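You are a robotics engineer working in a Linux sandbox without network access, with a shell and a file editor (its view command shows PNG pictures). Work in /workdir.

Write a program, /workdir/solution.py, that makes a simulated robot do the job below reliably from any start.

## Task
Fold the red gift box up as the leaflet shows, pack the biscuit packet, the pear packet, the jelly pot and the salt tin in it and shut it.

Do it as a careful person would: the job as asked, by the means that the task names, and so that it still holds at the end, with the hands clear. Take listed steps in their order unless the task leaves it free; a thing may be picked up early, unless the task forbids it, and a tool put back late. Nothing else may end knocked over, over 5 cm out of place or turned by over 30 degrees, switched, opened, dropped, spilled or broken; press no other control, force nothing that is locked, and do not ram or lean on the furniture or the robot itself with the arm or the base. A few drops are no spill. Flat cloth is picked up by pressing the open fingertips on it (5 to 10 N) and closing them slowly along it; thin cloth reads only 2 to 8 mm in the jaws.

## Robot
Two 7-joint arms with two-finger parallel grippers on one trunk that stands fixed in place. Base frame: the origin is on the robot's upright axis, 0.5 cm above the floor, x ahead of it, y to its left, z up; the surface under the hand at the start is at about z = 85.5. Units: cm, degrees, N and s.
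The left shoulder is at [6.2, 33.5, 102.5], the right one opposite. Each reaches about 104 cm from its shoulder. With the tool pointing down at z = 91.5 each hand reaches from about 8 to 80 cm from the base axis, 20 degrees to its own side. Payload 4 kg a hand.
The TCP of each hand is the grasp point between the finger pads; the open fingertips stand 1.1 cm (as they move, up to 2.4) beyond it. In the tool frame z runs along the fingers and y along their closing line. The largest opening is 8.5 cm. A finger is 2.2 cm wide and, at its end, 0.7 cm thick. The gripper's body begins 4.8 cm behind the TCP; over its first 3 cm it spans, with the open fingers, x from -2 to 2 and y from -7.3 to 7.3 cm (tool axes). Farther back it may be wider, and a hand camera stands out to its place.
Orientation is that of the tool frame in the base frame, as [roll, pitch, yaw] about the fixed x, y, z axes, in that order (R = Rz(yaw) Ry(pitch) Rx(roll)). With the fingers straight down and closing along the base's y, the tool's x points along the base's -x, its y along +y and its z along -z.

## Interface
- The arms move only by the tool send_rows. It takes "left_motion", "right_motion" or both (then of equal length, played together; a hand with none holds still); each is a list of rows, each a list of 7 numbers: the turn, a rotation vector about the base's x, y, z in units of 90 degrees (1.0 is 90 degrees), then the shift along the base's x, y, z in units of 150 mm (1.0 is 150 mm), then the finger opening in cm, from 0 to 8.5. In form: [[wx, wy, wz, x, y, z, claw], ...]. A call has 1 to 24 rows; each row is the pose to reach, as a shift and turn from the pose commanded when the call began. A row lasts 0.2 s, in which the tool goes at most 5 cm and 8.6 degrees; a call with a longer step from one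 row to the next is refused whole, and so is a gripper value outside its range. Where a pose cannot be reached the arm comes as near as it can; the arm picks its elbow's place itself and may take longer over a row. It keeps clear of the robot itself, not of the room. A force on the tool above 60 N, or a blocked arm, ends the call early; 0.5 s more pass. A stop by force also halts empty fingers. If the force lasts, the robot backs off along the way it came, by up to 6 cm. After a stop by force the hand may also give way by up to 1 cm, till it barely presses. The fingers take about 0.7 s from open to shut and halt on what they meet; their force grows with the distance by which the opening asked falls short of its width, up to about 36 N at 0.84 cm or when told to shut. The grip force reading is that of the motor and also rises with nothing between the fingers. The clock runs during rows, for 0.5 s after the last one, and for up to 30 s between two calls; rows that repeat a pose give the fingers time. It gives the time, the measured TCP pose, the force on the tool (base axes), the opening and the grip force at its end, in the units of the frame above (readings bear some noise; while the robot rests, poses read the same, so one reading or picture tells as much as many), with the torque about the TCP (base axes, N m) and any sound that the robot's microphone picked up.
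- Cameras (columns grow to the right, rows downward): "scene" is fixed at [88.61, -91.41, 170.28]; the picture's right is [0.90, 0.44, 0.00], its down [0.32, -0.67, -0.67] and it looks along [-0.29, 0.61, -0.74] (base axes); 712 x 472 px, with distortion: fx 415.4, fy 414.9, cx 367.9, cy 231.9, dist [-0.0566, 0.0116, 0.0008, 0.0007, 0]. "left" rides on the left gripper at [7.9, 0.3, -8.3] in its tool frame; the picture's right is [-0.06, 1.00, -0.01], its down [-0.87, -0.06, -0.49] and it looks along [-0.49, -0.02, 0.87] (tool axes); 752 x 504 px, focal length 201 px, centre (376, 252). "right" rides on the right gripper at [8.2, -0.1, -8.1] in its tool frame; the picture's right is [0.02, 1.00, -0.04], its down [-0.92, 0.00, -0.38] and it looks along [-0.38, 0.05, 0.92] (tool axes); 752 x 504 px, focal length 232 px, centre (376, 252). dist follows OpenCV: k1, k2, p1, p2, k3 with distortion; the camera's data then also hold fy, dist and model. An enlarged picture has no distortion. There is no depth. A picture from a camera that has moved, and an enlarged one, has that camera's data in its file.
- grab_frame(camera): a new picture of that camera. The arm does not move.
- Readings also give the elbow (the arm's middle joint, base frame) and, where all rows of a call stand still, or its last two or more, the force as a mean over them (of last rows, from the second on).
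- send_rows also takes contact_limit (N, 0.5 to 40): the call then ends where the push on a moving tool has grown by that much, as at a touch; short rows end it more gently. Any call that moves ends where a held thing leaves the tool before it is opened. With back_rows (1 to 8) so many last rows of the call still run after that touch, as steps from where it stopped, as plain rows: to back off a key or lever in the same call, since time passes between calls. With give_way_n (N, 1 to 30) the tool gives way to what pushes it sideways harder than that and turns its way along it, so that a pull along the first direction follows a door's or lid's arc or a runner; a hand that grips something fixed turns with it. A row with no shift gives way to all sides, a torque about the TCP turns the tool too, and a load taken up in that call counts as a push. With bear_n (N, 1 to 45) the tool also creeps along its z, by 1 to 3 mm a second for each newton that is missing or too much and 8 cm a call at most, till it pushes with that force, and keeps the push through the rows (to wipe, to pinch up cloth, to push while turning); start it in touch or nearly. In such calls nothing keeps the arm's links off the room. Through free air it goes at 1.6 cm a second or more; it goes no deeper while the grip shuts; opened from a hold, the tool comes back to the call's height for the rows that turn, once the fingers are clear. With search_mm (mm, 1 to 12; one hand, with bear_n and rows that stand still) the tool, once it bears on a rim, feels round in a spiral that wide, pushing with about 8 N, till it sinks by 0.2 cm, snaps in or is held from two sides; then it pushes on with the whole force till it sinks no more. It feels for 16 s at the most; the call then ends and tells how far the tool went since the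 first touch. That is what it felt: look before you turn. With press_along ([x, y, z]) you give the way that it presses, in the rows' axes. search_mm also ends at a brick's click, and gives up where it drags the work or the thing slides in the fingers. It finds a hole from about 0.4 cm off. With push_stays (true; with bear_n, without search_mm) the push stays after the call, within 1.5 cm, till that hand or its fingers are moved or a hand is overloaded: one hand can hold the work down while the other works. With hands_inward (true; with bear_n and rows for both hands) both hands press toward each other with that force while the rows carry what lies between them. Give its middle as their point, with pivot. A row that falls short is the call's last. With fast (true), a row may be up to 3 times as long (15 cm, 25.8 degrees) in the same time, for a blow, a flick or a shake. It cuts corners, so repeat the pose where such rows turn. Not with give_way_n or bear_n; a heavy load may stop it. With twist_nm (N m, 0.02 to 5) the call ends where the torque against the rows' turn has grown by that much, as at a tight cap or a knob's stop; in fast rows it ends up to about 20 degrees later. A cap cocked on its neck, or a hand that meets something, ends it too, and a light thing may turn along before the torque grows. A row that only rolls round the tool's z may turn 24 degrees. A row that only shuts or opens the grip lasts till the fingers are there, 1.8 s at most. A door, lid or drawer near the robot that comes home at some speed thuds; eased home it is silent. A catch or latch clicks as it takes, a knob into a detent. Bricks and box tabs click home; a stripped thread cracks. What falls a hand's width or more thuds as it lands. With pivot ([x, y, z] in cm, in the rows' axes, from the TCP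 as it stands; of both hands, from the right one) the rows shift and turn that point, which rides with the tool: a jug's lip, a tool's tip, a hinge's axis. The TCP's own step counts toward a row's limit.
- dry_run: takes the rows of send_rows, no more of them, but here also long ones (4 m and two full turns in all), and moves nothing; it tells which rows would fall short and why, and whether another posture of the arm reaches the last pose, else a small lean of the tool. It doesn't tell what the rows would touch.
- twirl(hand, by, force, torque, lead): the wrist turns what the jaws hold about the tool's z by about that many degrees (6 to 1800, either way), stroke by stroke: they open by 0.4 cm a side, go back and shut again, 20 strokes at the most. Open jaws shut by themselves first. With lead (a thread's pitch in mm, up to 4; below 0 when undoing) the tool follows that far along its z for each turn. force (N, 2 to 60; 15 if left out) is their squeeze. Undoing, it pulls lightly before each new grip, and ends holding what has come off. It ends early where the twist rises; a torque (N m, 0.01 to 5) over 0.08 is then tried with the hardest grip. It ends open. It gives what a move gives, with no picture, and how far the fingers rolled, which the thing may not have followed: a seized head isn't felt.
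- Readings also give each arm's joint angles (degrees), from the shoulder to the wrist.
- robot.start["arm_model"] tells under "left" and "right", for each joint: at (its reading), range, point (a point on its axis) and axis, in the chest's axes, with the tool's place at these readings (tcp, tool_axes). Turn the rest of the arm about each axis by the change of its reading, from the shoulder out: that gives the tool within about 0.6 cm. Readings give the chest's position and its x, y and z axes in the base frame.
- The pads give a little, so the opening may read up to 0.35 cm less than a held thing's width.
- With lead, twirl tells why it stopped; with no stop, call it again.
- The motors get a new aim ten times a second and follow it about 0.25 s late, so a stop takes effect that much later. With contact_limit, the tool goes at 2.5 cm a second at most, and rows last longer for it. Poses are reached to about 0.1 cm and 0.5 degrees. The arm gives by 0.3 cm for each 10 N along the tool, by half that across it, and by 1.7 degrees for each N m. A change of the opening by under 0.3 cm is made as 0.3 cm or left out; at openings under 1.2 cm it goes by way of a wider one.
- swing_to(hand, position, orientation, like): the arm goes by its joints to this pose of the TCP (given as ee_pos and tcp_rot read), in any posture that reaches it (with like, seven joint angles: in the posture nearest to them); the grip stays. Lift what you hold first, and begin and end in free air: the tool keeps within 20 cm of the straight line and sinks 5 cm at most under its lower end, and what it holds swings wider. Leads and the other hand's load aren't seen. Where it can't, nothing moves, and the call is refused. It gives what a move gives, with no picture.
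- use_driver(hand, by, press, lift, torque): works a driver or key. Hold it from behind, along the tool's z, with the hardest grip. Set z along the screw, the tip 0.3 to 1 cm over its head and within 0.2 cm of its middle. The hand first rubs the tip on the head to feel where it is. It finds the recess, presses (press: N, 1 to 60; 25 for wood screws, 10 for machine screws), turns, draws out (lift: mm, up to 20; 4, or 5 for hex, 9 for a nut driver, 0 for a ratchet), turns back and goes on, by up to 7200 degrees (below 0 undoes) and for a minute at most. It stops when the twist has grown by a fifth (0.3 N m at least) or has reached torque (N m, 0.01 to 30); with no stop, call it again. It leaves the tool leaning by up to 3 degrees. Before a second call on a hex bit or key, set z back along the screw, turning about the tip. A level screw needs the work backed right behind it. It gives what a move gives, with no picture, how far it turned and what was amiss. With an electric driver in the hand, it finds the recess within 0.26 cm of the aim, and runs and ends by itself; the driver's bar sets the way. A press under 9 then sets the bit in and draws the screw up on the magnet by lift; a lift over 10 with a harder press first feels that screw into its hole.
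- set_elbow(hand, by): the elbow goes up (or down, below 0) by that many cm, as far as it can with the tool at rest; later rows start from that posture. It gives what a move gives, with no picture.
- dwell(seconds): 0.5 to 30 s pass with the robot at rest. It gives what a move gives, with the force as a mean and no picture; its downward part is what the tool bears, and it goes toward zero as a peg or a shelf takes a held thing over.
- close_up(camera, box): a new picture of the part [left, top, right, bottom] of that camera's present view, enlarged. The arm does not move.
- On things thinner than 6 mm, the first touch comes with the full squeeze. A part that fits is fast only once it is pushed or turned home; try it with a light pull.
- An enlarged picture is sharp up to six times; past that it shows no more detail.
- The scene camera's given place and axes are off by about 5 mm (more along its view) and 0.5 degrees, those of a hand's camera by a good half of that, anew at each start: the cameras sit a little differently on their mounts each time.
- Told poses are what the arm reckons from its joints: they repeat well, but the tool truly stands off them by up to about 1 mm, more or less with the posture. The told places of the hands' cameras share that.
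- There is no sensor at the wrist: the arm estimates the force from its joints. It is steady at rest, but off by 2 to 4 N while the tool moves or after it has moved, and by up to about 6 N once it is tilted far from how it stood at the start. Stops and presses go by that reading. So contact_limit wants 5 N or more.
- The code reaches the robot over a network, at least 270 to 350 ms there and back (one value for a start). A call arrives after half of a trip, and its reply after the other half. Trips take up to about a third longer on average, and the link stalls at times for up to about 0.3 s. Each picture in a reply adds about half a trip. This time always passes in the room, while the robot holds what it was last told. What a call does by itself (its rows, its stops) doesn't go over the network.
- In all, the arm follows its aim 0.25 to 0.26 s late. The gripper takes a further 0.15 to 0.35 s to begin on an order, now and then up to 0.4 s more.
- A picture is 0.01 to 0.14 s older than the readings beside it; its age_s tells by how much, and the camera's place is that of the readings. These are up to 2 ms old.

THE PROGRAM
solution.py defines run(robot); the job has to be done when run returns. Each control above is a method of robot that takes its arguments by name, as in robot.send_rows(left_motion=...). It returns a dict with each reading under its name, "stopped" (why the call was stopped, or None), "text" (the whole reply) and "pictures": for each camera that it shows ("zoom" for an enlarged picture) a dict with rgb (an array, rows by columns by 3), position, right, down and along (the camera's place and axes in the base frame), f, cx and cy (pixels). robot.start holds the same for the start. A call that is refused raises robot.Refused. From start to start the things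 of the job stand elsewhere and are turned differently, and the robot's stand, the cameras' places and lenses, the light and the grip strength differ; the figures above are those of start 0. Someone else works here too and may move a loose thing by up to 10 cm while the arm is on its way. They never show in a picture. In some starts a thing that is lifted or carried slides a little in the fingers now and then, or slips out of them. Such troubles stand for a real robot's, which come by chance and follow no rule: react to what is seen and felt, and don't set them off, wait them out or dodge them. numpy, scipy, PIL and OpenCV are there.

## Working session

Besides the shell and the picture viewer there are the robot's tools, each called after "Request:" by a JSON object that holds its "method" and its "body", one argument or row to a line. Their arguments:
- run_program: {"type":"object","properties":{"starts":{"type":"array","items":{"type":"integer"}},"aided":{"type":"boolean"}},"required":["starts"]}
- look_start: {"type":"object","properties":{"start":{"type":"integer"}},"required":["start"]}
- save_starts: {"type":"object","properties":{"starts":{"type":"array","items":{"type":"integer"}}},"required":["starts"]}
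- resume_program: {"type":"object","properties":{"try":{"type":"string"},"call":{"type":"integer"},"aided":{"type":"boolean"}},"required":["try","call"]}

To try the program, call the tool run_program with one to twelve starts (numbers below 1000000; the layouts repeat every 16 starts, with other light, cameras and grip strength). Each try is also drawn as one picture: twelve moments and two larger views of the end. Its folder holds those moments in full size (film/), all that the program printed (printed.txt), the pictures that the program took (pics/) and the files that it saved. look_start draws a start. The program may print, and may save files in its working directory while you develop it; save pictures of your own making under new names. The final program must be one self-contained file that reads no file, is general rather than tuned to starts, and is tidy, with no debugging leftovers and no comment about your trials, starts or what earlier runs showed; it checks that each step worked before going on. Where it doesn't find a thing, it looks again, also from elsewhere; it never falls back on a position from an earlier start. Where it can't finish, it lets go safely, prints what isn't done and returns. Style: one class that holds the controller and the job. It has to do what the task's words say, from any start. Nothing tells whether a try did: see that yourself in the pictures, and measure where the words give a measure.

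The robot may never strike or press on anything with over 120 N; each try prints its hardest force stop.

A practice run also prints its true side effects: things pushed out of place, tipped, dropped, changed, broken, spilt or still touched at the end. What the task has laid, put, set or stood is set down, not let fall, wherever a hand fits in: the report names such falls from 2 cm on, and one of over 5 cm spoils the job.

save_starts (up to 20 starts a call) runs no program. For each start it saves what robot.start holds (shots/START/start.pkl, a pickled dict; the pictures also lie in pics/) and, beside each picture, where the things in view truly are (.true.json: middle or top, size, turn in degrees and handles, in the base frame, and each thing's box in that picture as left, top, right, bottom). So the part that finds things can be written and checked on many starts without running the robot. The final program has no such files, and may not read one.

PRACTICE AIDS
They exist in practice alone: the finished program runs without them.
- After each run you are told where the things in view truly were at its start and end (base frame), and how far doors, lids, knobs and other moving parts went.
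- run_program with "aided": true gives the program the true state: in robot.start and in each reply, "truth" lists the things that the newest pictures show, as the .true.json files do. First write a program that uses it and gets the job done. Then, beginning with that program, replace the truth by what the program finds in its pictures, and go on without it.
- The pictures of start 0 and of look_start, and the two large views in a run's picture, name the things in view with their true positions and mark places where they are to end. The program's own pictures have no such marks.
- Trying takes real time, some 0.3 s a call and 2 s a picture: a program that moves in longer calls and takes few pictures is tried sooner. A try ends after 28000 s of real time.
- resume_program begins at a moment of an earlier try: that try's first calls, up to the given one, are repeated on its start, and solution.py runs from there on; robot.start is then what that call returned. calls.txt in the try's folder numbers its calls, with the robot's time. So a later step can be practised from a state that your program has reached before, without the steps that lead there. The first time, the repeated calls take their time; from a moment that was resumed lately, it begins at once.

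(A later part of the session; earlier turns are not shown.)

```bash
cd /workdir && cat src/3_vision.py src/9_tail.py
```

```text
    # Seeing the box

    @staticmethod
    def view(name, picture):
        rgb = cv2.GaussianBlur(np.asarray(picture["rgb"], np.float32), (0, 0), 0.8)
        return {"name": name, "rgb": rgb, "red": redness(rgb), "f": picture["f"],
                "centre": np.array([picture["cx"], picture["cy"]]) - 0.5,
                "position": np.array(picture["position"], float),
                "axes": np.column_stack([picture[key] for key in ("right", "down", "along")])}

    def snap(self, name):
        return self.view(name, self.robot.grab_frame(camera=name)["pictures"][name])

    def camera(self, view, mount=None):
        """The view's camera, corrected by how it truly sits: turn, shift and focal length in %."""
        mount = self.mount[view["name"]] if mount is None else mount
        return (view["position"] + view["axes"] @ mount[3:6],
                view["axes"] @ cv2.Rodrigues(np.radians(mount[:3]))[0],
                view["f"] * (1 + mount[6] / 100), view["centre"])

    def assemble(self, box, folds):
        """For each panel, the turn and shift that take it from the cut pattern to the base frame."""
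        placed = {None: (rotation(UP, box[2]), self.point([0, 0, CARD / 2], box))}
        for name, (parent, hinge, way, _) in PANELS.items():
            turn, shift = placed[parent]
            hinge = np.array([*hinge, 0.0])
            fold = rotation([way[1], -way[0], 0], folds[name])
            placed[name] = turn @ fold, shift + turn @ (hinge - fold @ hinge)
        del placed[None]
        return placed

    @staticmethod
    def silhouette(camera, placed, shape):
        mask = np.zeros(shape, np.uint8)
        for name, (turn, shift) in placed.items():
            pixels = project(camera, np.array(PANELS[name][3]) @ turn[:, :2].T + shift)
            cv2.fillPoly(mask, [np.int32(np.round(pixels * 16))], 1, shift=4)
        return mask

    def overlap(self, views, box, folds):
        """Red pixels less plainly other ones that the box would cover; a dark gripper may hide it."""
        placed, total = self.assemble(box, folds), 0.0
        for view in views:
            if "vote" not in view:
                view["vote"] = np.where(view["red"] > 0.25, 1.0, -1.0 * (view["rgb"][..., 0] > 85))
            total += view["vote"][self.silhouette(self.camera(view), placed, view["red"].shape) > 0].sum()
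        return total

    def rim_points(self, camera, placed):
        """Points along every panel's edge, on the face that the camera sees, and the edges' ways."""
        points, ways = [], []
        for name, (turn, shift) in placed.items():
            face = turn[:, 2] * np.sign(turn[:, 2] @ (camera[0] - shift)) * CARD / 2
            points.append(self.edges[name][0] @ turn.T + shift + face)
            ways.append(self.edges[name][1] @ turn.T)
        return np.vstack(points), np.vstack(ways)

    def match_edges(self, view, reach):
        """Find the card's outline within `reach` cm of where it is expected.

        Gives the rim points' indices, the pixels found and the outward normals, scaled to cm.
        """
        camera, placed = self.camera(view), self.assemble(self.box, self.folds)
        mask = self.silhouette(camera, placed, view["red"].shape).astype(np.float32)
        points, ways = self.rim_points(camera, placed)
        pixels = project(camera, points)
        scale = np.maximum((points - camera[0]) @ camera[1][:, 2], 0.5) / camera[2]
        normals = unit(project(camera, points + 0.05 * ways) - pixels + 1e-9)[:, ::-1] * [1, -1]
        ahead, behind = (np.max([sample(mask, pixels + s * d * normals) for d in (3, 6)], axis=0) for s in (1, -1))
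        normals[ahead > behind] *= -1
        index = np.flatnonzero((np.minimum(ahead, behind) < 0.1) & (scale * camera[2] > 5))
        pixels, normals, scale = pixels[index], normals[index], scale[index]
        offsets = np.linspace(-reach, reach, 61) / scale[:, None]

        def profile(image, extra):
            return sample(image, pixels[:, None] + (offsets + extra)[..., None] * normals[:, None])

        contrast = view["rgb"] @ np.float32([1, -1.6, 0])
        slope = profile(contrast, -0.7) - profile(contrast, 0.7)
        plausible = ((profile(view["red"], -2) > 0.28) & (profile(view["red"], 2) < 0.22)
                     & (profile(view["rgb"][..., 0], 3) > 0.8 * profile(view["rgb"][..., 0], -3)))
        slope = np.where(plausible, slope, 0)
        best = slope.argmax(axis=1)
        good = (slope.max(axis=1) > 5) & (best > 0) & (best < 60)
        found = pixels + offsets[np.arange(len(best)), best, None] * normals
        return index[good], found[good], (normals * scale[:, None])[good]

    def fit(self, views, loose, cameras=()):
        """Fit the box's place, the `loose` folds (name -> spread) and the cameras' mounts to the outline.

        Gives for each view the number of outline points that agree with the result.
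        """
        expected = np.r_[self.box, [self.folds[name] for name in loose], np.zeros(7 * len(cameras))]
        spread = np.r_[0.6, 0.6, 2.5, list(loose.values()), [0.3, 0.3, 0.3, 0.25, 0.25, 0.35, 0.4] * len(cameras)]

        def errors(change):
            state = expected + change * spread
            self.box = state[:3]
            self.folds.update(zip(loose, state[3:]))
            self.mount.update(zip(cameras, state[3 + len(loose):].reshape(-1, 7)))
            placed, parts = self.assemble(self.box, self.folds), []
            for view, (index, found, normals) in zip(views, matches):
                camera = self.camera(view)
                pixels = project(camera, self.rim_points(camera, placed)[0][index])
                parts.append(((pixels - found) * normals).sum(axis=1))
            return np.concatenate(parts)

        change, identity = np.zeros(len(spread)), np.eye(len(spread))
        for reach in (1.2, 0.8, 0.5, 0.3, 0.3):
            matches = [self.match_edges(view, reach) for view in views]
            base, start = errors(change), change
            slopes = np.column_stack([(errors(change + 1e-3 * step) - base) / 1e-3 for step in identity])
            for _ in range(6):
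                weighted = slopes.T / EDGE_NOISE ** 2 / (1 + (4 * (base + slopes @ (change - start)) / reach) ** 2)
                change = np.linalg.solve(weighted @ slopes + identity, weighted @ (slopes @ start - base))
            agreeing = np.abs(errors(change)) < 0.1
        return [part.sum() for part in np.split(agreeing, np.cumsum([len(match[0]) for match in matches])[:-1])]

    def search(self, views, stride):
        """Climb to the place where the box covers the most red."""
        box = self.box
        best = self.overlap(views, box, self.folds)
        while stride > 0.4:
            trials = [box + s * stride * step for step in np.diag([1.0, 1.0, 4.0]) for s in (1, -1)]
            scores = [self.overlap(views, trial, self.folds) for trial in trials]
            if max(scores) > best:
                box, best = trials[np.argmax(scores)], max(scores)
            else:
                stride /= 2
        return box

    def look(self, hands, *doubtful):
        """Measure anew where the box stands, and how far the `doubtful` panels are folded."""
        self.require(any(self.locate([self.snap(name) for name in cameras], doubtful)
                         for cameras in (hands.split(), SIDE, self.mount)), "the box isn't to be seen")

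    def locate(self, views, doubtful):
        """Fit from what is expected. A fit from elsewhere wins by covering more red and matching more outline."""
        expected, elsewhere = dict(self.folds), self.search(views, 4.0)
        loose = {name: 8.0 if name in doubtful else 2.0 for name in PANELS if name not in self.locked}

        def attempt(best, box, folds):
            self.box, self.folds = box, dict(folds)
            agreeing, red = sum(self.fit(views, loose)), self.overlap(views, self.box, self.folds)
            if best:
                gain = (red - best.red) / max(best.red, 1000)
                if gain < 0.005 or agreeing + min(250 * gain, 20) < best.agreeing + 5:
                    return best
            return Fit(agreeing, red, self.box, {**expected, **{name: self.folds[name] for name in doubtful}})

        best = attempt(attempt(None, self.box, expected), elsewhere, expected)
        for name in doubtful:
            trials = [{**best.folds, name: angle} for angle in expected[name] + np.arange(-120, 61, 6)]
            best = attempt(best, best.box, max(
                trials, key=lambda folds: self.overlap(views, best.box, folds) - 3 * abs(folds[name] - expected[name])))
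        self.box, self.folds = best.box, best.folds
        return best.agreeing > 25

    def spot_blank(self, views):
        """Slide the cut pattern over a map of the table's red; gives the best place and its share of red."""
        xs, ys = np.arange(0.0, 110.0), np.arange(-80.0, 80.0)
        grid = np.stack([*np.meshgrid(xs, ys), np.full((len(ys), len(xs)), self.table)], axis=-1)
        seen = np.array([sample(view["red"], project(self.camera(view), grid)) for view in views])
        red = np.float32((seen > 0.25).sum(axis=0) / np.maximum(np.isfinite(seen).sum(axis=0), 1))
        best = (0.0, None)
        for yaw in range(-180, 180, 3):
            pattern = np.zeros((69, 69), np.float32)
            for *_, outline in PANELS.values():
                corners = np.array(outline) @ rotation(UP, yaw)[:2, :2].T + 34
                cv2.fillPoly(pattern, [np.int32(np.round(corners * 16))], 1, shift=4)
            kernel = (2 * pattern - cv2.dilate(pattern, np.ones((7, 7)))) / pattern.sum()
            _, share, _, (i, j) = cv2.minMaxLoc(cv2.filter2D(red, -1, kernel, borderType=cv2.BORDER_CONSTANT))
            if share > best[0]:
                best = (share, np.array([xs[i], ys[j], float(yaw)]))
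        return best[1], best[0]

    def feel_table(self):
        self.travel("right", self.at([0, 0, 3.5], tool(0)))
        self.require(not self.move("right", self.at([0, 0, -3], tool(0)), step=0.3, contact_limit=6),
                     "the table isn't felt")
        self.press("right", 8)
        self.table = fingertip(self.measured("right"))[2] - CARD
        self.let_go("right", 0)

    def measure_blank(self):
        """Fit the blank and both hand cameras to views from several sides; False if they disagree."""
        views = []
        for place, axes in (([-7, -2, 19], tool(0, 12, 180)), ([3, -6, 17], tool(80))):
            self.travel("right", self.at(place, axes))
            views.append(self.snap("right"))
        self.box = self.search(views[-1:], 4.0)
        self.fit(views[-1:], {})
        self.feel_table()
        views.append(self.snap("right"))
        self.park("right")
        for place, axes in (([-4, 12, 17], tool(20, 30, 140)), ([4.5, 5.5, 12], tool(75, 35, 90)),
                            ([3, 8, 12], tool(-20, 30, 100))):
            self.travel("left", relaxed("left", self.at(place, axes)))
            views.append(self.snap("left"))
        return min(self.fit(views, {}, tuple(SIDE))) > 40

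    def survey(self):
        """Find the blank, the table's height and, roughly, the things."""
        views = {name: self.view(name, picture) for name, picture in self.robot.start["pictures"].items()}
        for hand, s in SIDE.items():
            self.unwind(hand, (np.array([40.0, 5 + 18 * s, 115]), tool(-25 * s), 0.0))
        for _ in range(3):
            self.box, share = self.spot_blank(views.values())
            if share > 0.35 and self.measure_blank():
                self.blank = self.box.copy()
                for name, labels in self.read_labels(views["left"], self.table + 4).items():
                    self.glimpses += [label.top for label in labels if abs(label.length / KINDS[name].length - 1) < 0.25][:1]
                return
            for hand, s in SIDE.items():
                self.travel(hand, (np.array([45.0, 18 * s, 115]), tool(-25 * s), 0.0))
            views = {name: self.snap(name) for name in views}
        self.require(False, "the flat box isn't to be seen")

    @staticmethod
    def require(condition, trouble):
        if not condition:
            raise RuntimeError(trouble)

    # The job

    def give_up(self):
        """Set down what is held and take both hands off."""
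        with contextlib.suppress(self.robot.Refused):
            if self.held:
                self.set_down(shifted(self.aim["left"], (self.table - fingertip(self.aim["left"])[2]) * UP))
            for hand in SIDE:
                self.let_go(hand, max(2.5, self.aim[hand][2]))

    def run(self):
        steps = {"find the box": self.survey, "fold its walls": self.fold_walls, "crease its lid": self.crease_lid,
                 "make room for packing": self.make_room,
                 **{f"pack the {name}": functools.partial(self.pack, name) for name in KINDS},
                 "shut the box": self.shut}
        try:
            for what, step in steps.items():
                step()
                self.done.append(what)
        except (RuntimeError, self.robot.Refused) as trouble:
            self.give_up()
            print(f"Stopped: {trouble}. Not done: {', '.join(what for what in steps if what not in self.done)}.")
        else:
            print("The box is folded, packed and shut.")


def run(robot):
    GiftBoxJob(robot).run()
```

```bash
cd /workdir && cat src/5_pack.py src/6_shut.py; cat build res lg sm; ls; ls dev
```

```text
    # Seeing the things

    def read_labels(self, view, height):
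        """For each thing, what may be its label if that lies at this height, the likeliest first.

        A label is outlined by its brightness or, where a shadow crosses it, by its hue.
        """
        camera, shades, found = self.camera(view), np.log(view["rgb"] + 8), {}
        bright = list(patches(camera, view["rgb"].min(axis=2), range(24, 245, 8), height))
        for name, kind in KINDS.items():
            untinted = patches(camera, -shades @ np.float32(kind.tint), np.arange(-1.2, 0.4, 0.06), height)
            found[name] = [Thing(patch.middle, patch.yaw, patch.along * (5.55 if kind.slim == 1 else 4.31))
                           for candidates, least in ((bright, 0.06), (untinted, 0.4))
                           for patch in sorted(candidates, key=lambda candidate: candidate.bias)
                           if is_label(kind, patch, camera, shades, least)]
        return found

    def triangulate(self, kind, eyes, labels):
        """The thing, if the two labels seen from the two eyes are one of the right size and height."""
        rays = [label.top - eye for label, eye in zip(labels, eyes)]
        scales = np.linalg.lstsq(np.c_[rays[0], -rays[1]], eyes[1] - eyes[0], rcond=None)[0]
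        tops, lengths = eyes + scales[:, None] * rays, scales * [label.length for label in labels]
        if (np.linalg.norm(tops[0] - tops[1]) < 0.4 and 1.8 < tops[0, 2] - self.table < 9
                and abs(lengths.mean() / kind.length - 1) < 0.12 and np.ptp(lengths) < 0.07 * kind.length):
            return Thing(tops.mean(axis=0), labels[0].yaw, lengths.mean())

    def sight_things(self, spot, turn=0):
        """Look down on a spot from two places, and note the things that both pictures agree on."""
        eyes, labels, fixed = [], [], {}
        near_box = np.linalg.norm(spot[:2] - self.box[:2]) < 26
        yaw = azimuth(spot - SHOULDER["left"]) + turn
        for s in (-1, 1):
            place = np.r_[spot[:2], self.table + (27 if near_box else 19)] - 7 * heading(yaw) + 5 * s * heading(yaw + 90)
            self.hop("left", relaxed("left", (place, tool(yaw, 8, yaw + 180), 0.0)))
            view = self.snap("left")
            eyes.append(self.camera(view)[0])
            labels.append(self.read_labels(view, self.table + 4))
        for name, kind in KINDS.items():
            pairs = itertools.product(labels[0][name], labels[1][name])
            thing = next(filter(None, (self.triangulate(kind, eyes, pair) for pair in pairs)), None)
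            if thing:
                fixed[name] = thing
        self.things.update(fixed)
        return fixed

    def find_thing(self, name):
        """Look where the thing was last seen, by the other things, round the box and then all over."""
        spots = [self.things[name].top] * 3 if name in self.things else []
        spots += sorted(self.glimpses, key=lambda spot: np.linalg.norm(spot - np.median(self.glimpses, axis=0)))
        spots += [self.point([0, v, 0]) for v in (16, 0)] + [np.array([x, y, 0.0]) for y in (10, 30, 50) for x in (42, 60)]
        self.require(any(name in self.sight_things(*way) for way in zip(spots, itertools.cycle((0, 35, -35)))),
                     f"the {name} isn't to be seen")

    def obstacles(self, but):
        """Points on the box's edges and round the other things."""
        points = [self.edges[name][0] @ turn.T + shift for name, (turn, shift) in self.assemble(self.box, self.folds).items()]
        ring = np.array([heading(a) for a in range(0, 360, 9)])
        for name, (top, yaw, length) in self.things.items():
            slim = KINDS[name].slim
            shape = ring if slim == 1 else ring / np.abs(ring).max(axis=1, keepdims=True) * [1, slim, 0]
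            if name != but:
                points += [top - depth * UP + length / 2 * shape @ rotation(UP, yaw).T for depth in (0, 1)]
        return np.vstack(points)

    # Packing

    def best_grasp(self, name):
        """The open pose round the thing that leaves the most room to its neighbours."""
        kind, (top, thing_yaw, length) = KINDS[name], self.things[name]
        width, others, choices = kind.slim * length, self.obstacles(name), []
        turns, offsets = (range(0, 360, 10), [0]) if kind.slim == 1 else ((0, 180), np.arange(-2, 1.6, 0.5))
        for turn, offset, spare in itertools.product(turns, offsets, (2.0, 1.2, 0.7)):
            yaw = thing_yaw + turn
            axes = tool(yaw, kind.lean, yaw + 180)
            tip = top + (offset + 0.7 * sin(kind.lean)) * heading(yaw) + (0.7 + PAD * sin(kind.lean) - kind.height) * UP
            pose = tip - tip_length(width) * axes[:, 2], axes, width + spare
            merit = 5 * min(clearance(pose, others), spare / 2) - strain("left", pose)
            choices.append((merit - 0.5 * abs(offset) - abs(wrapped(yaw - self.box[2])) / 120, pose))
        return max(choices, key=lambda choice: choice[0])[1]

    def squeeze(self, width, force=5.0):
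        """Shut the left jaws in their smallest steps till they hold gently."""
        for gap in np.arange(width + 0.1, width - 1.2, -0.31):
            self.grip("left", gap)
            if self.reply["left_gripper_force"] > force / 2:
                return True
        return False

    def glance(self, name):
        """Look at the thing from where the hand is and note its place. Gives how far it has gone, or None if unseen."""
        known = self.things[name]
        labels = [label for label in self.read_labels(self.snap("left"), known.top[2])[name]
                  if abs(label.length / known.length - 1) < 0.1]
        for reach in (2, 15):
            for seen in labels:
                if np.linalg.norm(seen.top - known.top) < reach:
                    self.things[name] = seen._replace(length=known.length)
                    swing = 0 if KINDS[name].slim == 1 else known.length / 2 * abs(sin(seen.yaw - known.yaw))
                    return max(np.linalg.norm(seen.top - known.top), swing)

    def unmoved(self, name, tolerance):
        return (self.glance(name) or 0) < tolerance

    def pick(self, name):
        self.hop("left", shifted(self.best_grasp(name), 7 * UP))
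        if not self.unmoved(name, 1.0):
            return False
        pose = self.best_grasp(name)
        self.travel("left", shifted(pose, 7 * UP), shifted(pose, 3.5 * UP))
        if (self.unmoved(name, 0.5) and self.move("left", pose, step=0.4, contact_limit=6) and self.unmoved(name, 0.6)
                and self.squeeze(KINDS[name].slim * self.things[name].length)):
            self.held = name
            return True
        self.grip("left", pose[2])
        self.move("left", shifted(pose, 7 * UP))
        return False

    def carry(self, *poses):
        """Move the held thing; False if it has slipped out."""
        for pose in poses:
            for _ in range(3):
                arrived = self.move("left", opened(pose, self.aim["left"][2]), step=1.8)
                if self.reply["left_gripper_force"] < 2 and not self.squeeze(self.aim["left"][2] - 0.41):
                    self.held = None
                    return False
                if arrived:
                    break
            self.require(arrived, f"the way of the {self.held} is blocked")
        return True

    def set_down(self, pose):
        """Lower the held thing to the pose, or till it touches, and open just clear of it."""
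        self.move("left", opened(pose, self.aim["left"][2]), step=0.3, contact_limit=6)
        self.held = None
        self.grip("left", self.gap("left") + 0.6)

    def put(self, name):
        """Carry the thing into the box and set it down; False if it slips out or is then seen elsewhere."""
        kind, thing, grasp = KINDS[name], self.things[name], self.aim["left"]
        if kind.side:
            u, v = 0.4, kind.side * (6.2 - kind.slim * thing.length / 2)
        else:
            u, v = self.lane_end - thing.length / 2, self.lane()[0]
        level = turned(grasp, thing.top, UP, self.box[2] - azimuth(grasp[1][:, 0]))

        def at(*place):
            return opened(shifted(level, self.point(place) + (CARD + kind.height) * UP - thing.top), self.aim["left"][2])

        entry, outside = min(u, 0.4), np.clip(self.local(thing.top)[1], v, 19)
        if not self.carry(shifted(grasp, (at(0, 0, 8)[0] - grasp[0]) * UP), at(-3, outside, 8), at(-2.5, v, 8)):
            return False
        self.look("right")
        if not self.carry(at(entry, v, 7.5), at(u, v, 3)):
            return False
        self.set_down(at(u, v, 0))
        self.move("left", at(u, v, 3), at(entry, v, 8), step=1.5)
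        place = self.point([u, v, CARD + kind.height])
        self.things[name] = Thing(place, self.box[2], thing.length)
        if self.glance(name) is None:
            self.move("left", at(-2.5, v, 12))
            self.glance(name)
        return np.linalg.norm(self.things[name].top - place) < 1.5

    def lane(self):
        """The middle (v) and width of the room between the packets once they lie at the sides."""
        left, right = (kind.side * (8.2 - kind.slim * self.things[name].length) for name, kind in KINDS.items() if kind.side)
        return (left + right) / 2, left - right

    def spread_packets(self):
        """Open the fingers between the packets to shove them to the sides, where the hand doesn't fit."""
        v, width = self.lane()

        def at(u, v, z, gap=0.0):
            return self.at([u, v, z], tool(0, 15, 180), gap)

        self.travel("left", at(0.6, v, 9))
        self.look("right")
        self.move("left", at(0.6, v, 4))
        if self.move("left", at(0.6, v, 1.1), step=0.4, contact_limit=6):
            self.move("left", *[at(0.6, v, 1.1, gap) for gap in np.linspace(0, width - 2 * FINGER, 8) for _ in range(2)])
            self.grip("left", 3)
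        self.move("left", at(0.6, v, 9, 3))

    def make_room(self):
        """Slide the box away from the things, to where both hands reach it for packing and shutting."""
        def needs(box):
            return [("left", self.at([u, v, z], tool(0, lean, 180), box=box))
                    for u, v, lean in ((0.4, 4, 20), (0.4, -4.3, 20), (-2.2, 0, 10)) for z in (1, 9)] + [
                    ("right", self.at([14, 0, 24], tool(0, 20, -120), box=box)),
                    ("right", self.at([8.5, 0, 12], tool(0, 20, -90), box=box))]

        def crowding(box):
            spans = [np.linalg.norm((thing.top - self.point([u, 10, 0], box))[:2])
                     for thing in self.things.values() for u in (-6, 2, 10)]
            return max(0, 16 - min(spans)) ** 2 + 0.3 * self.toward_leaflet(box) ** 0.5

        for name in KINDS:
            if name not in self.things:
                self.find_thing(name)
        self.slide("right", needs, crowding)
        self.let_go("right")
        self.park("right")
        self.look("right")

    def pack(self, name):
        for _ in range(6):
            self.find_thing(name)
            if self.pick(name) and self.put(name):
                break
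            self.move("left", shifted(self.aim["left"], 6 * UP))
        else:
            self.require(False, f"the {name} doesn't come to lie in the box")
        if KINDS[name].side < 0:
            self.spread_packets()
        elif not KINDS[name].side:
            self.lane_end = self.local(self.things[name].top)[0] - self.things[name].length / 2 - 0.35
        self.travel("left", *[self.at([-3, v, 10], tool(0, 15, 180), 3) for v in (self.local(self.aim["left"][0])[1], 19)])

    # Shutting the lid

    def lid_place(self, lid, radius=LID, tuck=0.0, tuck_radius=0.0, off=0.1):
        """A place on the outer face of the lid or its flap; the lid's angle counts from upright."""
        return LID_HINGE + rotation(-V, lid) @ [0, 0, radius] + rotation(-V, lid + tuck) @ [off, 0, tuck_radius]

    def lower_lid(self):
        """Push the lid over from behind, so that it comes to rest half shut."""
        def at(place):
            return relaxed("right", self.at(place, tool(0, 20, -120), corner=(-PAD, 0)))

        self.travel("right", at([-2, -10, 24]), at([14, 0, 24]))
        self.move("right", at([14, 0, 14.5]))
        self.move("right", *[at(self.lid_place(a, 10)) for a in range(-22, 84, 15)], step=0.5, contact_limit=10)
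        self.wait()
        self.move("right", *[at(self.lid_place(a, 10)) for a in (65, 50, 35, 20)], at([6, 0, 19]), step=1.0)
        self.folds["lid"] = 51.0

    def lid_tool(self):
        """The left tool's axes for work on the lid, in the box frame."""
        return self.axes.T @ relaxed("left", self.at([-3, 0, 16], tool(0, 20, 120)))[1]

    def tuck_in(self, deeper):
        """One right finger backs the box while a left one curls the flap in behind the front wall."""
        def at(lid, tuck, radius=3.0, off=0.1 - deeper):
            return self.at(self.lid_place(lid, LID, tuck, radius, off), self.lid_tool(), corner=(PAD, 0))

        stops = [self.at([u, 0, z], tool(0, 20, -90)) for u, z in ((8.7, 14), (8.7, 3), (7.5, 3))]
        self.travel("right", stops[0])
        self.move("right", *stops, step=1.5)
        self.travel("left", at(50, 62, off=5))
        self.move("left", *[at(*angles) for angles in ((50, 62), (54, 70), (58, 80), (59, 95), (60, 109), (66, 109),
                                                       (71, 109), (72, 100), (72, 90))], step=0.5)
        self.move("left", at(72, 90, 3, 1.5), at(72, 90, -6, 1.5), step=1.5)
        self.move("right", *stops[1::-1], step=2.0)
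        self.folds.update(lid=76.0, tuck=95.0)

    def press_lid(self):
        def at(lid):
            return self.at(self.lid_place(lid, 11), self.lid_tool(), corner=(-PAD, 0))

        self.travel("left", at(50))
        self.move("left", *[at(a) for a in (70, 78, 84, 88, 90, 92)], step=0.5, contact_limit=14)
        home = self.measured("left")[0][2] < at(88)[0][2]
        self.wait()
        self.move("left", at(50), step=1.5)
        if home:
            self.folds.update(lid=92.0, tuck=88.0)
        return home

    def lid_angle(self):
        self.park("right")
        self.park("left")
        self.look("left right", "lid")
        return self.folds["lid"]

    def shut(self):
        self.lid_angle()
        for deeper in (0, 0.3, 0.6, 0.3):
            if self.folds["lid"] < 40:
                self.lower_lid()
                if self.lid_angle() < 40:
                    continue
            self.tuck_in(deeper)
            if self.lid_angle() > 64 and self.press_lid() and self.lid_angle() > 84:
                return
        self.require(False, "the lid doesn't stay shut")

#!/bin/bash
cd /workdir; cat src/*.py > dev/main.py; if [ "$1" = final ]; then cp dev/main.py solution.py; else cat dev/main.py dev/dbg.py "$@" > solution.py; fi; python3 -m py_compile solution.py
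#!/usr/bin/env python3
# usage: ./res RUNDIR N 'code using j'   -> builds solution.py that resumes with the state recorded at call N
import sys,pickle,base64,subprocess
sys.path.insert(0,'/workdir/dev')
import ov
recs=ov.load(sys.argv[1]); n=int(sys.argv[2])
r=[r for r in recs if r['n']==n]
if not r: sys.exit(str([(r['n'],r['kind']) for r in recs if abs(r['n']-n)<25]))
r=r[-1]; st=dict(r.get('after',r['state'])); st['things']={k:tuple(v) for k,v in st['things'].items()}
body='\n'.join('        '+l for l in sys.argv[3].split('\n'))
open('/workdir/dev/_res.py','w').write(f'''
def run(robot):
    import base64
    j=Dbg(robot); j.robot.n={n}
    for k,v in pickle.loads(base64.b64decode({base64.b64encode(pickle.dumps(st))!r})).items(): setattr(j,k,v)
    j.things={{k:Thing(*v) for k,v in j.things.items()}}
    def fn():
{body}
    j.go(fn)
''')
subprocess.run(['/workdir/build','dev/_res.py'])
#!/bin/bash
# ./lg RUNDIRPREFIX from to
awk -v a=$2 -v b=$3 '{ if ($1 ~ /^[0-9]+$/) n=$1; if (n>=a && n<=b) print }' /workdir/runs/$1*/log.txt | sed -e "s/ J\[[^]]*\]/${J:+&}/; s/_run_module_as_main.//" | grep -Ev '^[0-9]+ [a-z_/]*( box[^ ]*)?$' | cut -c1-${W:-170}
#!/usr/bin/env python3
# summary of anomalies: ./sm RUNPREFIX
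import sys,glob,re,collections
for d in sorted(glob.glob(f'/workdir/runs/{sys.argv[1]}*')):
    L=open(d+'/log.txt').read().split('\n'); n=0; out=[]; cnt=collections.Counter()
    for l in L:
        w=l.split(' ')
        if w[0].isdigit():
            n=int(w[0]); k=w[1] if len(w)>1 else ''
            cnt[k]+=1
            if '!STOP' in l and 'feel_table' not in k and 'set_down' not in k: out.append(f"{n}:{k}:STOP"+('(left)' if 'held thing' in l else ''))
            m=re.search(r'F\[(-?\d+),(-?\d+),(-?\d+)\]',l)
            if m and not re.search('press$|ease|pry|seat|feel',k) and (f:=sum(int(x)**2 for x in m.groups())**.5)>17: out.append(f'{n}:{k}:F{f:.0f}')
            if 'thud' in l or 'crack' in l: out.append(f'{n}:{k}:sound')
            if 'out of reach' in l: out.append(f'{n}:{k}:reach')
            if re.search(r' (bisc|pear|jell|salt)\[',l) and not re.search('put|set_down|spread|lid|tuck_in|squeeze',k) and not(out and out[-1].endswith('item')): out.append(f'{n}:{k}:item')
        elif w[0]=='LOOK':
            m=re.match(r'LOOK \[(.*?)\] moved \[(.*?)\] (.*)',l)
            if m:
                e=eval(m.group(1))
                if max(abs(e[0]),abs(e[1]),abs(e[2])/5)>0.35: out.append(f'{n}:lookerr{list(e)}')
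                for a,b,c in eval(m.group(3)):
                    if c is not None and abs(b-c)>12: out.append(f'{n}:{a}{b}/{c:.0f}')
        elif re.match(r'GLANCE (None|[1-9]|0.[5-9])',l) or l.startswith(('STANDS False','RuntimeError')) or 'Error' in l[:20] or 'Refused' in l[:30]: out.append(f'{n}:{l[:70]}')
    rep={k:cnt[k] for k,e in (('raise_front',2),('raise_right_back_ear/crease',2),('raise_side/press',4),('tuck_in/travel',3),('press_lid/wait',1),('lower_lid/wait',1),('set_down/grip',4),('fold_wing/wait',2),('fold_tuck/wait',1),('hold_wall/grip',2),('seat_tabs/grip',2)) if cnt[k]>e}
    print(d[14:],f'L{int(d.split("start")[1])%16} n={n}',rep or '',' '.join(out[:22]).replace(', ',','))
__pycache__
build
dev
jl
last
lg
mont.py
pics
res
runs
shots
sm
solution.py
src
src_bak1
src_bak2
src_bak3
start0
summ.py
_res.py
chk.py
col.py
crops.py
dbg.py
e1.py
e10.py
e11.py
e2.py
e3.py
e4.py
e5.py
e6.py
e7.py
e8.py
e9.py
ed.py
fit0.py
lib.py
main.py
mock.py
ov.py
ov2.py
ov3.py
ph.py
pin.py
riv.pkl
show.py
sing.py
st.py
sweep.py
t_lab.py
t_lab0.py
t_lab2.py
t_lab3.py
t_loc.py
t_loc2.py
t_riv.py
t_spot.py
t_x.py
trc.py
vis.py
x1.py
```

```bash
cd /workdir && cat dev/dbg.py; W=230 ./lg 058_start74 78 112
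```

```text
# ---- practice harness ----
import pickle, sys, traceback
SH={'front wall':'front','back wall':'back','lid':'lid','tuck flap':'tuck'}
for _s in ('left','right'):
    SH.update({f'{_s} front ear':f'{_s} front ear',f'{_s} back ear':f'{_s} back ear',f'{_s} outer wall':f'{_s} wall',f'{_s} wall top':f'{_s} rim',f'{_s} inner wall':f'{_s} lining',f'{_s} lid wing':f'{_s} wing'})
AB={'front':'FW','back':'BW','lid':'LID','tuck':'TF'}
for _s in ('left','right'):
    AB.update({f'{_s} {k}':_s[0].upper()+v for k,v in (('front ear','FE'),('back ear','BE'),('wall','O'),('rim','T'),('lining','I'),('wing','W'))})
class Spy:
    def __init__(s,robot,job): s.r=robot; s.j=job; s.start=robot.start; s.Refused=robot.Refused; s.n=0
    def __getattr__(s,k):
        def f(**kw):
            if s.n>720: raise KeyError('too many calls')
            r=getattr(s.r,k)(**kw); s.n+=1; s.j.spy(k,kw,r); return r
        return f
class Dbg(GiftBoxJob):
    TRUTH=False; SCENE=True
    def __init__(s,robot):
        s.lf=open('log.txt','w',buffering=1); s.tf={}; s.tb=None; s.ti={}; s.recs=[]; s.shown={}; s.raw=[]
        super().__init__(Spy(robot,s)); s.absorb(robot.start)
    def log(s,*a): print(*a,file=s.lf)
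    def absorb(s,r):
        s.fresh={SH.get(t['name'][13:],t['name']) for t in r.get('truth',[])}
        for t in r.get('truth',[]):
            if t['name']=='red gift box': s.tb=np.array([*t['centre'][:2],wrapped(t['yaw']+90),t['centre'][2],t['tilt']])
            elif t['name'][13:] in SH: s.tf[SH[t['name'][13:]]]=t['now']
            elif t['name'] in ('biscuit packet','pear packet','jelly pot','salt tin'): s.ti[t['name']]=t
    def spy(s,k,kw,r):
        s.absorb(r)
        st=[f.name for f in traceback.extract_stack() if f.name not in ('f','spy','run','<module>','<lambda>','<listcomp>','move','fold_until','snap','go','fold_walls','fold_side','crease_lid','_run_code','_run_module_as_main','fn','<genexpr>','pack','shut')][-2:]
        o=f"{s.robot.n} {'/'.join(st)}"
        for h in SIDE:
            if (f'{h}_motion' in kw or kw.get('hand')==h) and s.box is not None:
                old,s.reply=s.reply,r
                o+=f" {h[0]}{s.local(fingertip(s.measured(h))).round(1).tolist()} F{s.force(h).round().astype(int).tolist()} g{s.gap(h)}"+(f"/{r[h+'_gripper_force']}" if s.gap(h)>1 and r[h+'_gripper_force']>1 else '')+f" D{stretch(h,s.measured(h)):.0f} J{np.round(r[h+'_joint angles']).astype(int).tolist()}"
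                s.reply=old
        for n,a in s.tf.items():
            if abs(a-s.shown.get(n,0))>1.5: o+=f' {AB[n]}={a:.0f}'; s.shown[n]=a
        if s.tb is not None and s.box is not None:
            d=np.r_[s.local(np.r_[s.tb[:2],0])[:2],s.tb[2]-s.box[2]]
            if max(abs(d)/[0.2,0.2,1.2])>1 or s.tb[4]>1: o+=f' box{d.round(1).tolist()}t{s.tb[4]:.0f}'
        for n,t in s.ti.items():
            c=np.r_[t['centre'],t['tilt']/10,t['yaw']/15]
            if n in s.shown and s.box is not None and np.abs(c-s.shown[n]).max()>0.15: o+=f" {n[:4]}{s.local(c[:3]).round(1).tolist()}y{wrapped(2*(t['yaw']-s.box[2]))/2:.0f}t{t['tilt']}"; s.shown[n]=c
            s.shown.setdefault(n,c)
        if r.get('stopped'): o+=f" !STOP {r['stopped'][:70]}"
        for l in r['text'].split('\n'):
            if k in('send_rows','dwell') and not l.startswith(('left_','right_','clock','chest')) and 'joints allow' not in l and 'stopped' not in l: o+=' !'+(l if len(l)<130 else l[:25]+'..'+l[-100:])
        s.log(o.replace(', ',','))
        if r.get('pictures') and k=='grab_frame':
            p=dict(r['pictures'][kw['camera']]); p['rgb']=cv2.imencode('.png',np.asarray(p['rgb'],np.uint8))[1]; s.raw.append((kw['camera'],p))
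    def state(s): return pickle.loads(pickle.dumps({'things':{k:tuple(v) for k,v in s.things.items()},**{k:getattr(s,k) for k in ('aim','unloaded','clicks','mount','table','box','blank','folds','done','held','locked','glimpses','lane_end')}}))
    def rec(s,kind,state,**kw):
        s.recs.append(dict(kind=kind,n=s.robot.n,state=state,raw=s.raw,tb=s.tb,tf=dict(s.tf),fresh=set(s.fresh),ti=dict(s.ti),**kw)); s.raw=[]
    def err(s):
        return None if s.tb is None else np.r_[s.local(np.r_[s.tb[:2],0])[:2],s.tb[2]-s.box[2]].round(2).tolist()
    def survey(s):
        super().survey(); s.rec('survey',s.state())
        s.log('SURVEY',s.box.round(1),s.err(),'dz',None if s.tb is None else round(s.table-s.tb[3]+0.1,2),{k:v.round(2).tolist() for k,v in s.mount.items() if k!='scene'})
    def locate(s,views,doubtful):
        st=s.state(); ok=super().locate(views,doubtful); s.rec('locate',st,doubtful=doubtful,after=s.state())
        fresh=s.fresh
        if s.SCENE and s.tb is not None: s.robot.grab_frame(camera='scene'); s.raw=[]; s.fresh|=fresh
        s.log('LOOK',s.err(),'moved',(s.box-st['box']).round(1).tolist(),[(AB[n],round(s.folds[n]),s.tf.get(n) if n in s.fresh else None) for n in doubtful])
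        if s.TRUTH and s.tb is not None:
            if max(abs(np.array(s.err()))/[0.2,0.2,1.2])>1: s.box=s.tb[:3].copy()
            s.folds.update({n:s.tf[n] for n in doubtful if n in s.tf})
        if not ok: s.log('LookError')
        return ok
    def terr(s,n,t):
        q=s.ti.get(n)
        return f"{n[:4]}{s.local(t.top).round(1).tolist()}" if not q else f"{n[:4]}{(t.top-np.r_[q['centre'][:2],q['foot_top_z'][1]]).round(2).tolist()}L{t.length-q['size'][0]:.2f}"+(f"y{wrapped(2*(t.yaw-q['yaw']))/2:.0f}" if KINDS[n].slim<1 else '')
    def sight_things(s,*a):
        r=super().sight_things(*a); s.rec('sight',s.state()); s.log('SIGHT',*[s.terr(n,s.things[n]) for n in r]); return r
    def glance(s,n):
        r=super().glance(n); s.rec('unmoved',s.state(),name=n); s.log('GLANCE',r and round(r,1),s.terr(n,s.things[n])); return r
    def back_stands(s):
        st=s.state(); r=super().back_stands(); s.rec('back',st); s.log('STANDS',r,s.tf.get('back')); return r
    def fit(s,views,loose,cameras=()):
        r=super().fit(views,loose,cameras)
        if cameras: s.log('FIT',[int(x) for x in r])
        return r
    def give_up(s):
        s.log(traceback.format_exc()); s.rec('fail',s.state()); super().give_up()
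    def go(s,fn):
        try: fn()
        except Exception as e: s.log(traceback.format_exc()); print('FAILED',repr(e))
        s.rec('end',s.state()); pickle.dump(s.recs,open('recs.pkl','wb'))
def run(robot):
    j=Dbg(robot); j.go(j.run)
78 park/travel l[-8.0,23.9,16.1] F[0,-1,-1] g0.0 D53
79 raise_back r[4.3,-9.8,2.2] F[1,0,4] g0.21 D33 BW=89 box[0.2,0.2,-0.3]t0
80 raise_back/press r[4.2,-9.7,2.0] F[0,-2,30] g0.21 D32 BW=92 box[0.2,0.2,-0.3]t0
STANDS True 91.8
LOOK [0.46, 0.07, 1.85] moved [-0.2, 0.3, -2.2] []
84 sweep_ear/travel l[-12.1,13.5,9.4] F[1,0,1] g0.0 D51 box[0.5,0.1,1.8]t0
85 sweep_ear l[-10.4,11.3,1.8] F[0,0,2] g0.0 D50 box[0.5,0.1,1.8]t0
86 sweep_ear/crease l[-2.9,6.6,3.0] F[1,0,1] g0.0 D57 FW=83 LFE=152 RO=2 box[0.5,0.1,1.8]t0
88 sweep_ear/crease l[-3.6,13.6,8.8] F[0,-1,1] g0.0 D59 LFE=90 box[0.5,0.1,1.8]t0
LOOK [0.12, 0.02, 0.65] moved [0.3, -0.1, 1.2] [('LFE', 90, 90.0)]
91 square_front/travel l[-9.9,5.0,8.5] F[0,1,1] g0.0 D51
92 square_front l[-8.5,4.9,4.1] F[1,0,0] g0.0 D51
93 square_front l[-7.0,5.0,4.1] F[-1,1,1] g0.0 D52 FW=92
94 square_front l[-9.0,5.0,9.6] F[0,0,-1] g0.0 D53
95 push_wing_back/travel l[1.2,13.4,11.6] F[1,-1,1] g0.0 D56
96 push_wing_back l[8.6,12.5,11.6] F[0,1,-1] g0.0 D63 LID=-5 LW=-48
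98 push_wing_back l[3.2,13.5,11.6] F[3,-1,1] g0.0 D58 LW=-24
99 travel l[0.1,18.9,10.0] F[1,-1,0] g0.0 D60
100 press r[4.3,-9.8,1.8] F[2,1,17] g0.21 D32
LOOK [0.08, 0.07, 0.83] moved [0.0, -0.1, -0.2] []
103 sweep_ear/travel l[6.2,18.0,8.2] F[2,0,1] g0.0 D65
104 sweep_ear l[7.0,16.3,6.9] F[1,-1,0] g0.0 D65 !STOP stopped in row 4 (left hand): the force on the tool changed by as much
105 sweep_ear l[6.2,17.9,8.0] F[0,-2,0] g0.0 D65
LOOK [-0.01, 0.03, 0.51] moved [0.1, -0.0, 0.3] [('LBE', 90, 0.0)]
108 sweep_ear/travel l[6.2,18.0,8.0] F[0,-2,0] g0.0 D65
109 sweep_ear l[6.9,16.4,6.9] F[1,0,0] g0.0 D65 !STOP stopped in row 3 (left hand): the force on the tool changed by as much
110 sweep_ear l[6.1,18.0,8.2] F[1,-1,1] g0.0 D65
LOOK [-0.01, 0.06, 0.48] moved [-0.0, -0.0, 0.0] [('LBE', 90, 0.0)]
```

```bash
cd /workdir && W=230 ./lg 058_start74 60 80; W=230 ./lg 058_start74 112 140; cat dev/show.py; ./res 058_start74 100 'pass'
```

```text
LOOK [0.09, 0.02, 0.27] moved [-0.1, 0.2, 0.1] []
61 pin/press l[-0.9,3.9,0.8] F[2,-2,12] g0.0 D63
62 raise_back/travel r[11.4,-9.8,6.5] F[-1,-1,-1] g6.09 D67
63 raise_back r[8.5,-9.8,2.4] F[-1,-1,-1] g6.09 D64
64 raise_back/grip r[8.3,-9.8,1.9] F[-1,0,-1] g0.21 D64
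65 raise_back r[5.3,-9.8,2.9] F[3,-1,5] g0.21 D33 BW=67
67 raise_back r[6.7,-9.8,2.9] F[-2,0,2] g0.21 D49 BW=33
68 release_ear/grip r[6.7,-9.9,3.5] F[1,1,-2] g5.97 D49 BW=31
69 raise_back/release_ear r[7.0,-9.8,8.3] F[1,1,-2] g5.97 D51
LOOK [-0.04, -0.04, -0.32] moved [-0.1, 0.1, -0.4] [('BW', 31, 31.2)]
73 raise_back/travel r[9.3,-9.8,7.7] F[-1,0,-2] g5.97 D62
74 raise_back r[7.1,-9.8,3.2] F[-1,0,-1] g5.97 D59
75 raise_back/grip r[6.8,-9.9,2.8] F[-2,0,-1] g0.21 D59
76 let_go/ease l[-1.0,3.9,0.9] F[-1,0,11] g0.0 D64
77 raise_back/let_go l[-1.2,6.4,9.4] F[0,-2,0] g0.0 D66
78 park/travel l[-8.0,23.9,16.1] F[0,-1,-1] g0.0 D53
79 raise_back r[4.3,-9.8,2.2] F[1,0,4] g0.21 D33 BW=89 box[0.2,0.2,-0.3]t0
80 raise_back/press r[4.2,-9.7,2.0] F[0,-2,30] g0.21 D32 BW=92 box[0.2,0.2,-0.3]t0
LOOK [-0.01, 0.06, 0.48] moved [-0.0, -0.0, 0.0] [('LBE', 90, 0.0)]
113 sweep_ear/travel l[6.1,18.0,8.2] F[1,-2,0] g0.0 D65
114 sweep_ear l[7.1,16.1,6.9] F[1,-1,0] g0.0 D65 !STOP stopped in row 4 (left hand): the force on the tool changed by as much
115 sweep_ear l[6.1,18.1,8.2] F[0,-2,0] g0.0 D65
LOOK [0.01, 0.03, 0.5] moved [-0.0, 0.0, -0.0] [('LBE', 90, 0.0)]
118 sweep_ear/travel l[6.2,18.1,8.2] F[-1,-1,1] g0.0 D65
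119 sweep_ear l[6.9,16.5,6.9] F[1,-1,0] g0.0 D65 !STOP stopped in row 4 (left hand): the force on the tool changed by as much
120 sweep_ear l[6.1,18.1,8.2] F[0,0,0] g0.0 D65
LOOK [-0.03, 0.02, 0.51] moved [0.0, -0.0, -0.0] [('LBE', 90, 0.0)]
Traceback (most recent call last):
  File "solution.py", line 1381, in run
    step()
    ~~~~^^
  File "solution.py", line 1003, in fold_walls
    self.fold_until("left", "left back ear", 70, lambda: self.sweep_ear("left", 1))
    ~~~~~~~~~~~~~~~^^^^^^^^^^^^^^^^^^^^^^^^^^^^^^^^^^^^^^^^^^^^^^^^^^^^^^^^^^^^^^^^
  File "solution.py", line 740, in fold_until
    self.require(False, f"the {panel} panel doesn't stay folded")
    ~~~~~~~~~~~~^^^^^^^^^^^^^^^^^^^^^^^^^^^^^^^^^^^^^^^^^^^^^^^^^
  File "solution.py", line 668, in require
    raise RuntimeError(trouble)
RuntimeError: the left back ear panel doesn't stay folded

123 let_go/grip l[6.1,18.0,8.2] F[0,0,0] g2.49 D65
124 give_up/let_go l[4.9,20.6,17.0] F[0,-2,1] g2.49 D67 LID=-1
125 let_go/ease r[4.1,-10.0,1.9] F[0,1,-1] g0.21 D33 FW=90
126 let_go/grip r[4.1,-9.9,2.0] F[0,1,-1] g2.49 D33 BW=42 box[-1.3,-0.0,-0.5]t12
127 give_up/let_go r[2.0,-9.9,11.4] F[2,1,-1] g2.49 D37 box[-0.3,0.0,-1.5]t33
import sys; sys.path.insert(0,'/workdir/dev')
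import ov,cv2
imgs=[]
for a in sys.argv[1:]:
    if not a.isdigit(): recs=ov.load(a); continue
    r=next(r for r in recs if r['n']==int(a))
    for v in ov.views(r):
        im=v['raw'].copy(); cv2.putText(im,a,(5,20),0,0.7,(255,255,0),2); imgs.append(im)
ov.sheet(imgs)[(81, 'back'), (82, 'locate'), (89, 'locate'), (101, 'locate'), (106, 'locate'), (111, 'locate'), (116, 'locate'), (121, 'locate'), (122, 'fail')]
```

```bash
cd /workdir && ls runs/058_start74* | head -30; ls runs/058_start74*/pics | sed -n 1,200p | tr '\n' ' ' | cut -c1-3000; J=1 W=230 ./lg 058_start74 103 105; J=1 W=230 ./lg 058_start64 95 110
```

```text
calls.txt
film
film.png
log.txt
pics
printed.txt
recs.pkl
solution.py
000_left.json 000_left.png 000_right.json 000_right.png 000_scene.json 000_scene.png 006_right.json 006_right.png 009_right.json 009_right.png 016_right.json 016_right.png 021_left.json 021_left.png 023_left.json 023_left.png 026_left.json 026_left.png 029_left.json 029_left.png 030_right.json 030_right.png 032_scene.json 032_scene.png 048_right.json 048_right.png 049_scene.json 049_scene.png 058_right.json 058_right.png 059_scene.json 059_scene.png 070_right.json 070_right.png 071_scene.json 071_scene.png 077_left.json 077_left.png 078_right.json 078_right.png 079_scene.json 079_scene.png 091_left.json 091_left.png 092_right.json 092_right.png 093_scene.json 093_scene.png 103_left.json 103_left.png 104_left.json 104_left.png 105_scene.json 105_scene.png 113_left.json 113_left.png 114_scene.json 114_scene.png 126_left.json 126_left.png 127_scene.json 127_scene.png 131_left.json 131_left.png 132_scene.json 132_scene.png 136_left.json 136_left.png 137_scene.json 137_scene.png 141_left.json 141_left.png 142_scene.json 142_scene.png 146_left.json 146_left.png 147_scene.json 147_scene.png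 
103 sweep_ear/travel l[6.2,18.0,8.2] F[2,0,1] g0.0 D65 J[6,55,-25,55,-26,64,24]
104 sweep_ear l[7.0,16.3,6.9] F[1,-1,0] g0.0 D65 J[8,56,-25,56,-26,62,23] !STOP stopped in row 4 (left hand): the force on the tool changed by as much
105 sweep_ear l[6.2,17.9,8.0] F[0,-2,0] g0.0 D65 J[5,56,-25,56,-26,64,24]
95 square_front l[-9.0,5.0,9.7] F[0,1,0] g0.0 D49 J[51,22,-4,97,18,46,-66]
96 push_wing_back/travel l[1.2,13.5,11.7] F[-1,0,0] g0.0 D42 J[11,17,-24,111,6,19,3]
97 push_wing_back l[8.5,12.5,11.6] F[-1,3,0] g0.0 D48 J[10,25,-23,98,7,24,6] LW=-45
99 push_wing_back l[3.2,13.5,11.7] F[1,0,0] g0.0 D44 J[10,19,-24,108,6,20,4] LW=-22
100 travel l[0.0,19.0,10.0] F[-1,0,0] g0.0 D39 J[-33,29,-53,117,-38,20,23]
101 travel l[-0.0,19.0,10.0] F[-1,0,-1] g0.0 D39 J[-8,20,-17,118,-66,35,47]
102 press r[4.1,-9.9,1.0] F[3,3,19] g0.19 D30 J[56,30,42,136,8,-21,-34]
LOOK [0.01, -0.08, 0.38] moved [-0.0, -0.0, -0.5] []
105 sweep_ear/travel l[6.2,17.9,8.1] F[0,-1,-1] g0.0 D44 J[-5,29,-16,108,-62,34,44]
106 sweep_ear l[8.6,12.8,2.4] F[0,-1,1] g0.0 D46 J[-1,39,-20,104,-69,24,50]
107 sweep_ear/crease l[1.7,10.6,3.3] F[-1,1,1] g0.0 D43 J[52,28,26,110,-51,21,-56] LBE=96
108 sweep_ear/crease l[3.2,6.5,3.5] F[-3,0,0] g0.0 D52 J[68,38,44,93,-36,40,-83] LBE=153
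110 sweep_ear/crease l[3.7,13.7,8.5] F[0,0,-1] g0.0 D43 J[22,22,2,110,-55,24,-9] LBE=91
```

```bash
cd /workdir && cat mont.py; python3 - <<'E'
import cv2,numpy as np,glob
d=glob.glob('runs/058_start74*')[0]+'/pics/'
a=cv2.imread(d+'131_left.png'); b=cv2.imread(d+'132_scene.png'); c=cv2.imread(d+'126_left.png')
b2=cv2.resize(b[100:350,200:573],(752,504),interpolation=cv2.INTER_CUBIC)
b=cv2.resize(b,(752,504))
cv2.imwrite('pics/m.png',np.vstack([np.hstack([a,c]),np.hstack([b,b2])]))
E
grep -n "stopped in row" runs/058_start74*/calls.txt | head -3; sed -n 125,132p runs/058_start74*/calls.txt | cut -c1-400
```

```text
import sys
from PIL import Image
fs=sys.argv[2:]; n=int(sys.argv[1])
ims=[Image.open(f).convert('RGB') for f in fs]; w=1300//n if n>1 else ims[0].width; hh=int(w*ims[0].height/ims[0].width)
M=Image.new('RGB',(w*n,hh*((len(ims)+n-1)//n)))
for i,im in enumerate(ims): M.paste(im.resize((w,hh),Image.LANCZOS),(i%n*w,i//n*hh))
M.save('/workdir/pics/m.png')
125 288.9 s send_rows
126 290.5 s send_rows
127 292.7 s send_rows
```

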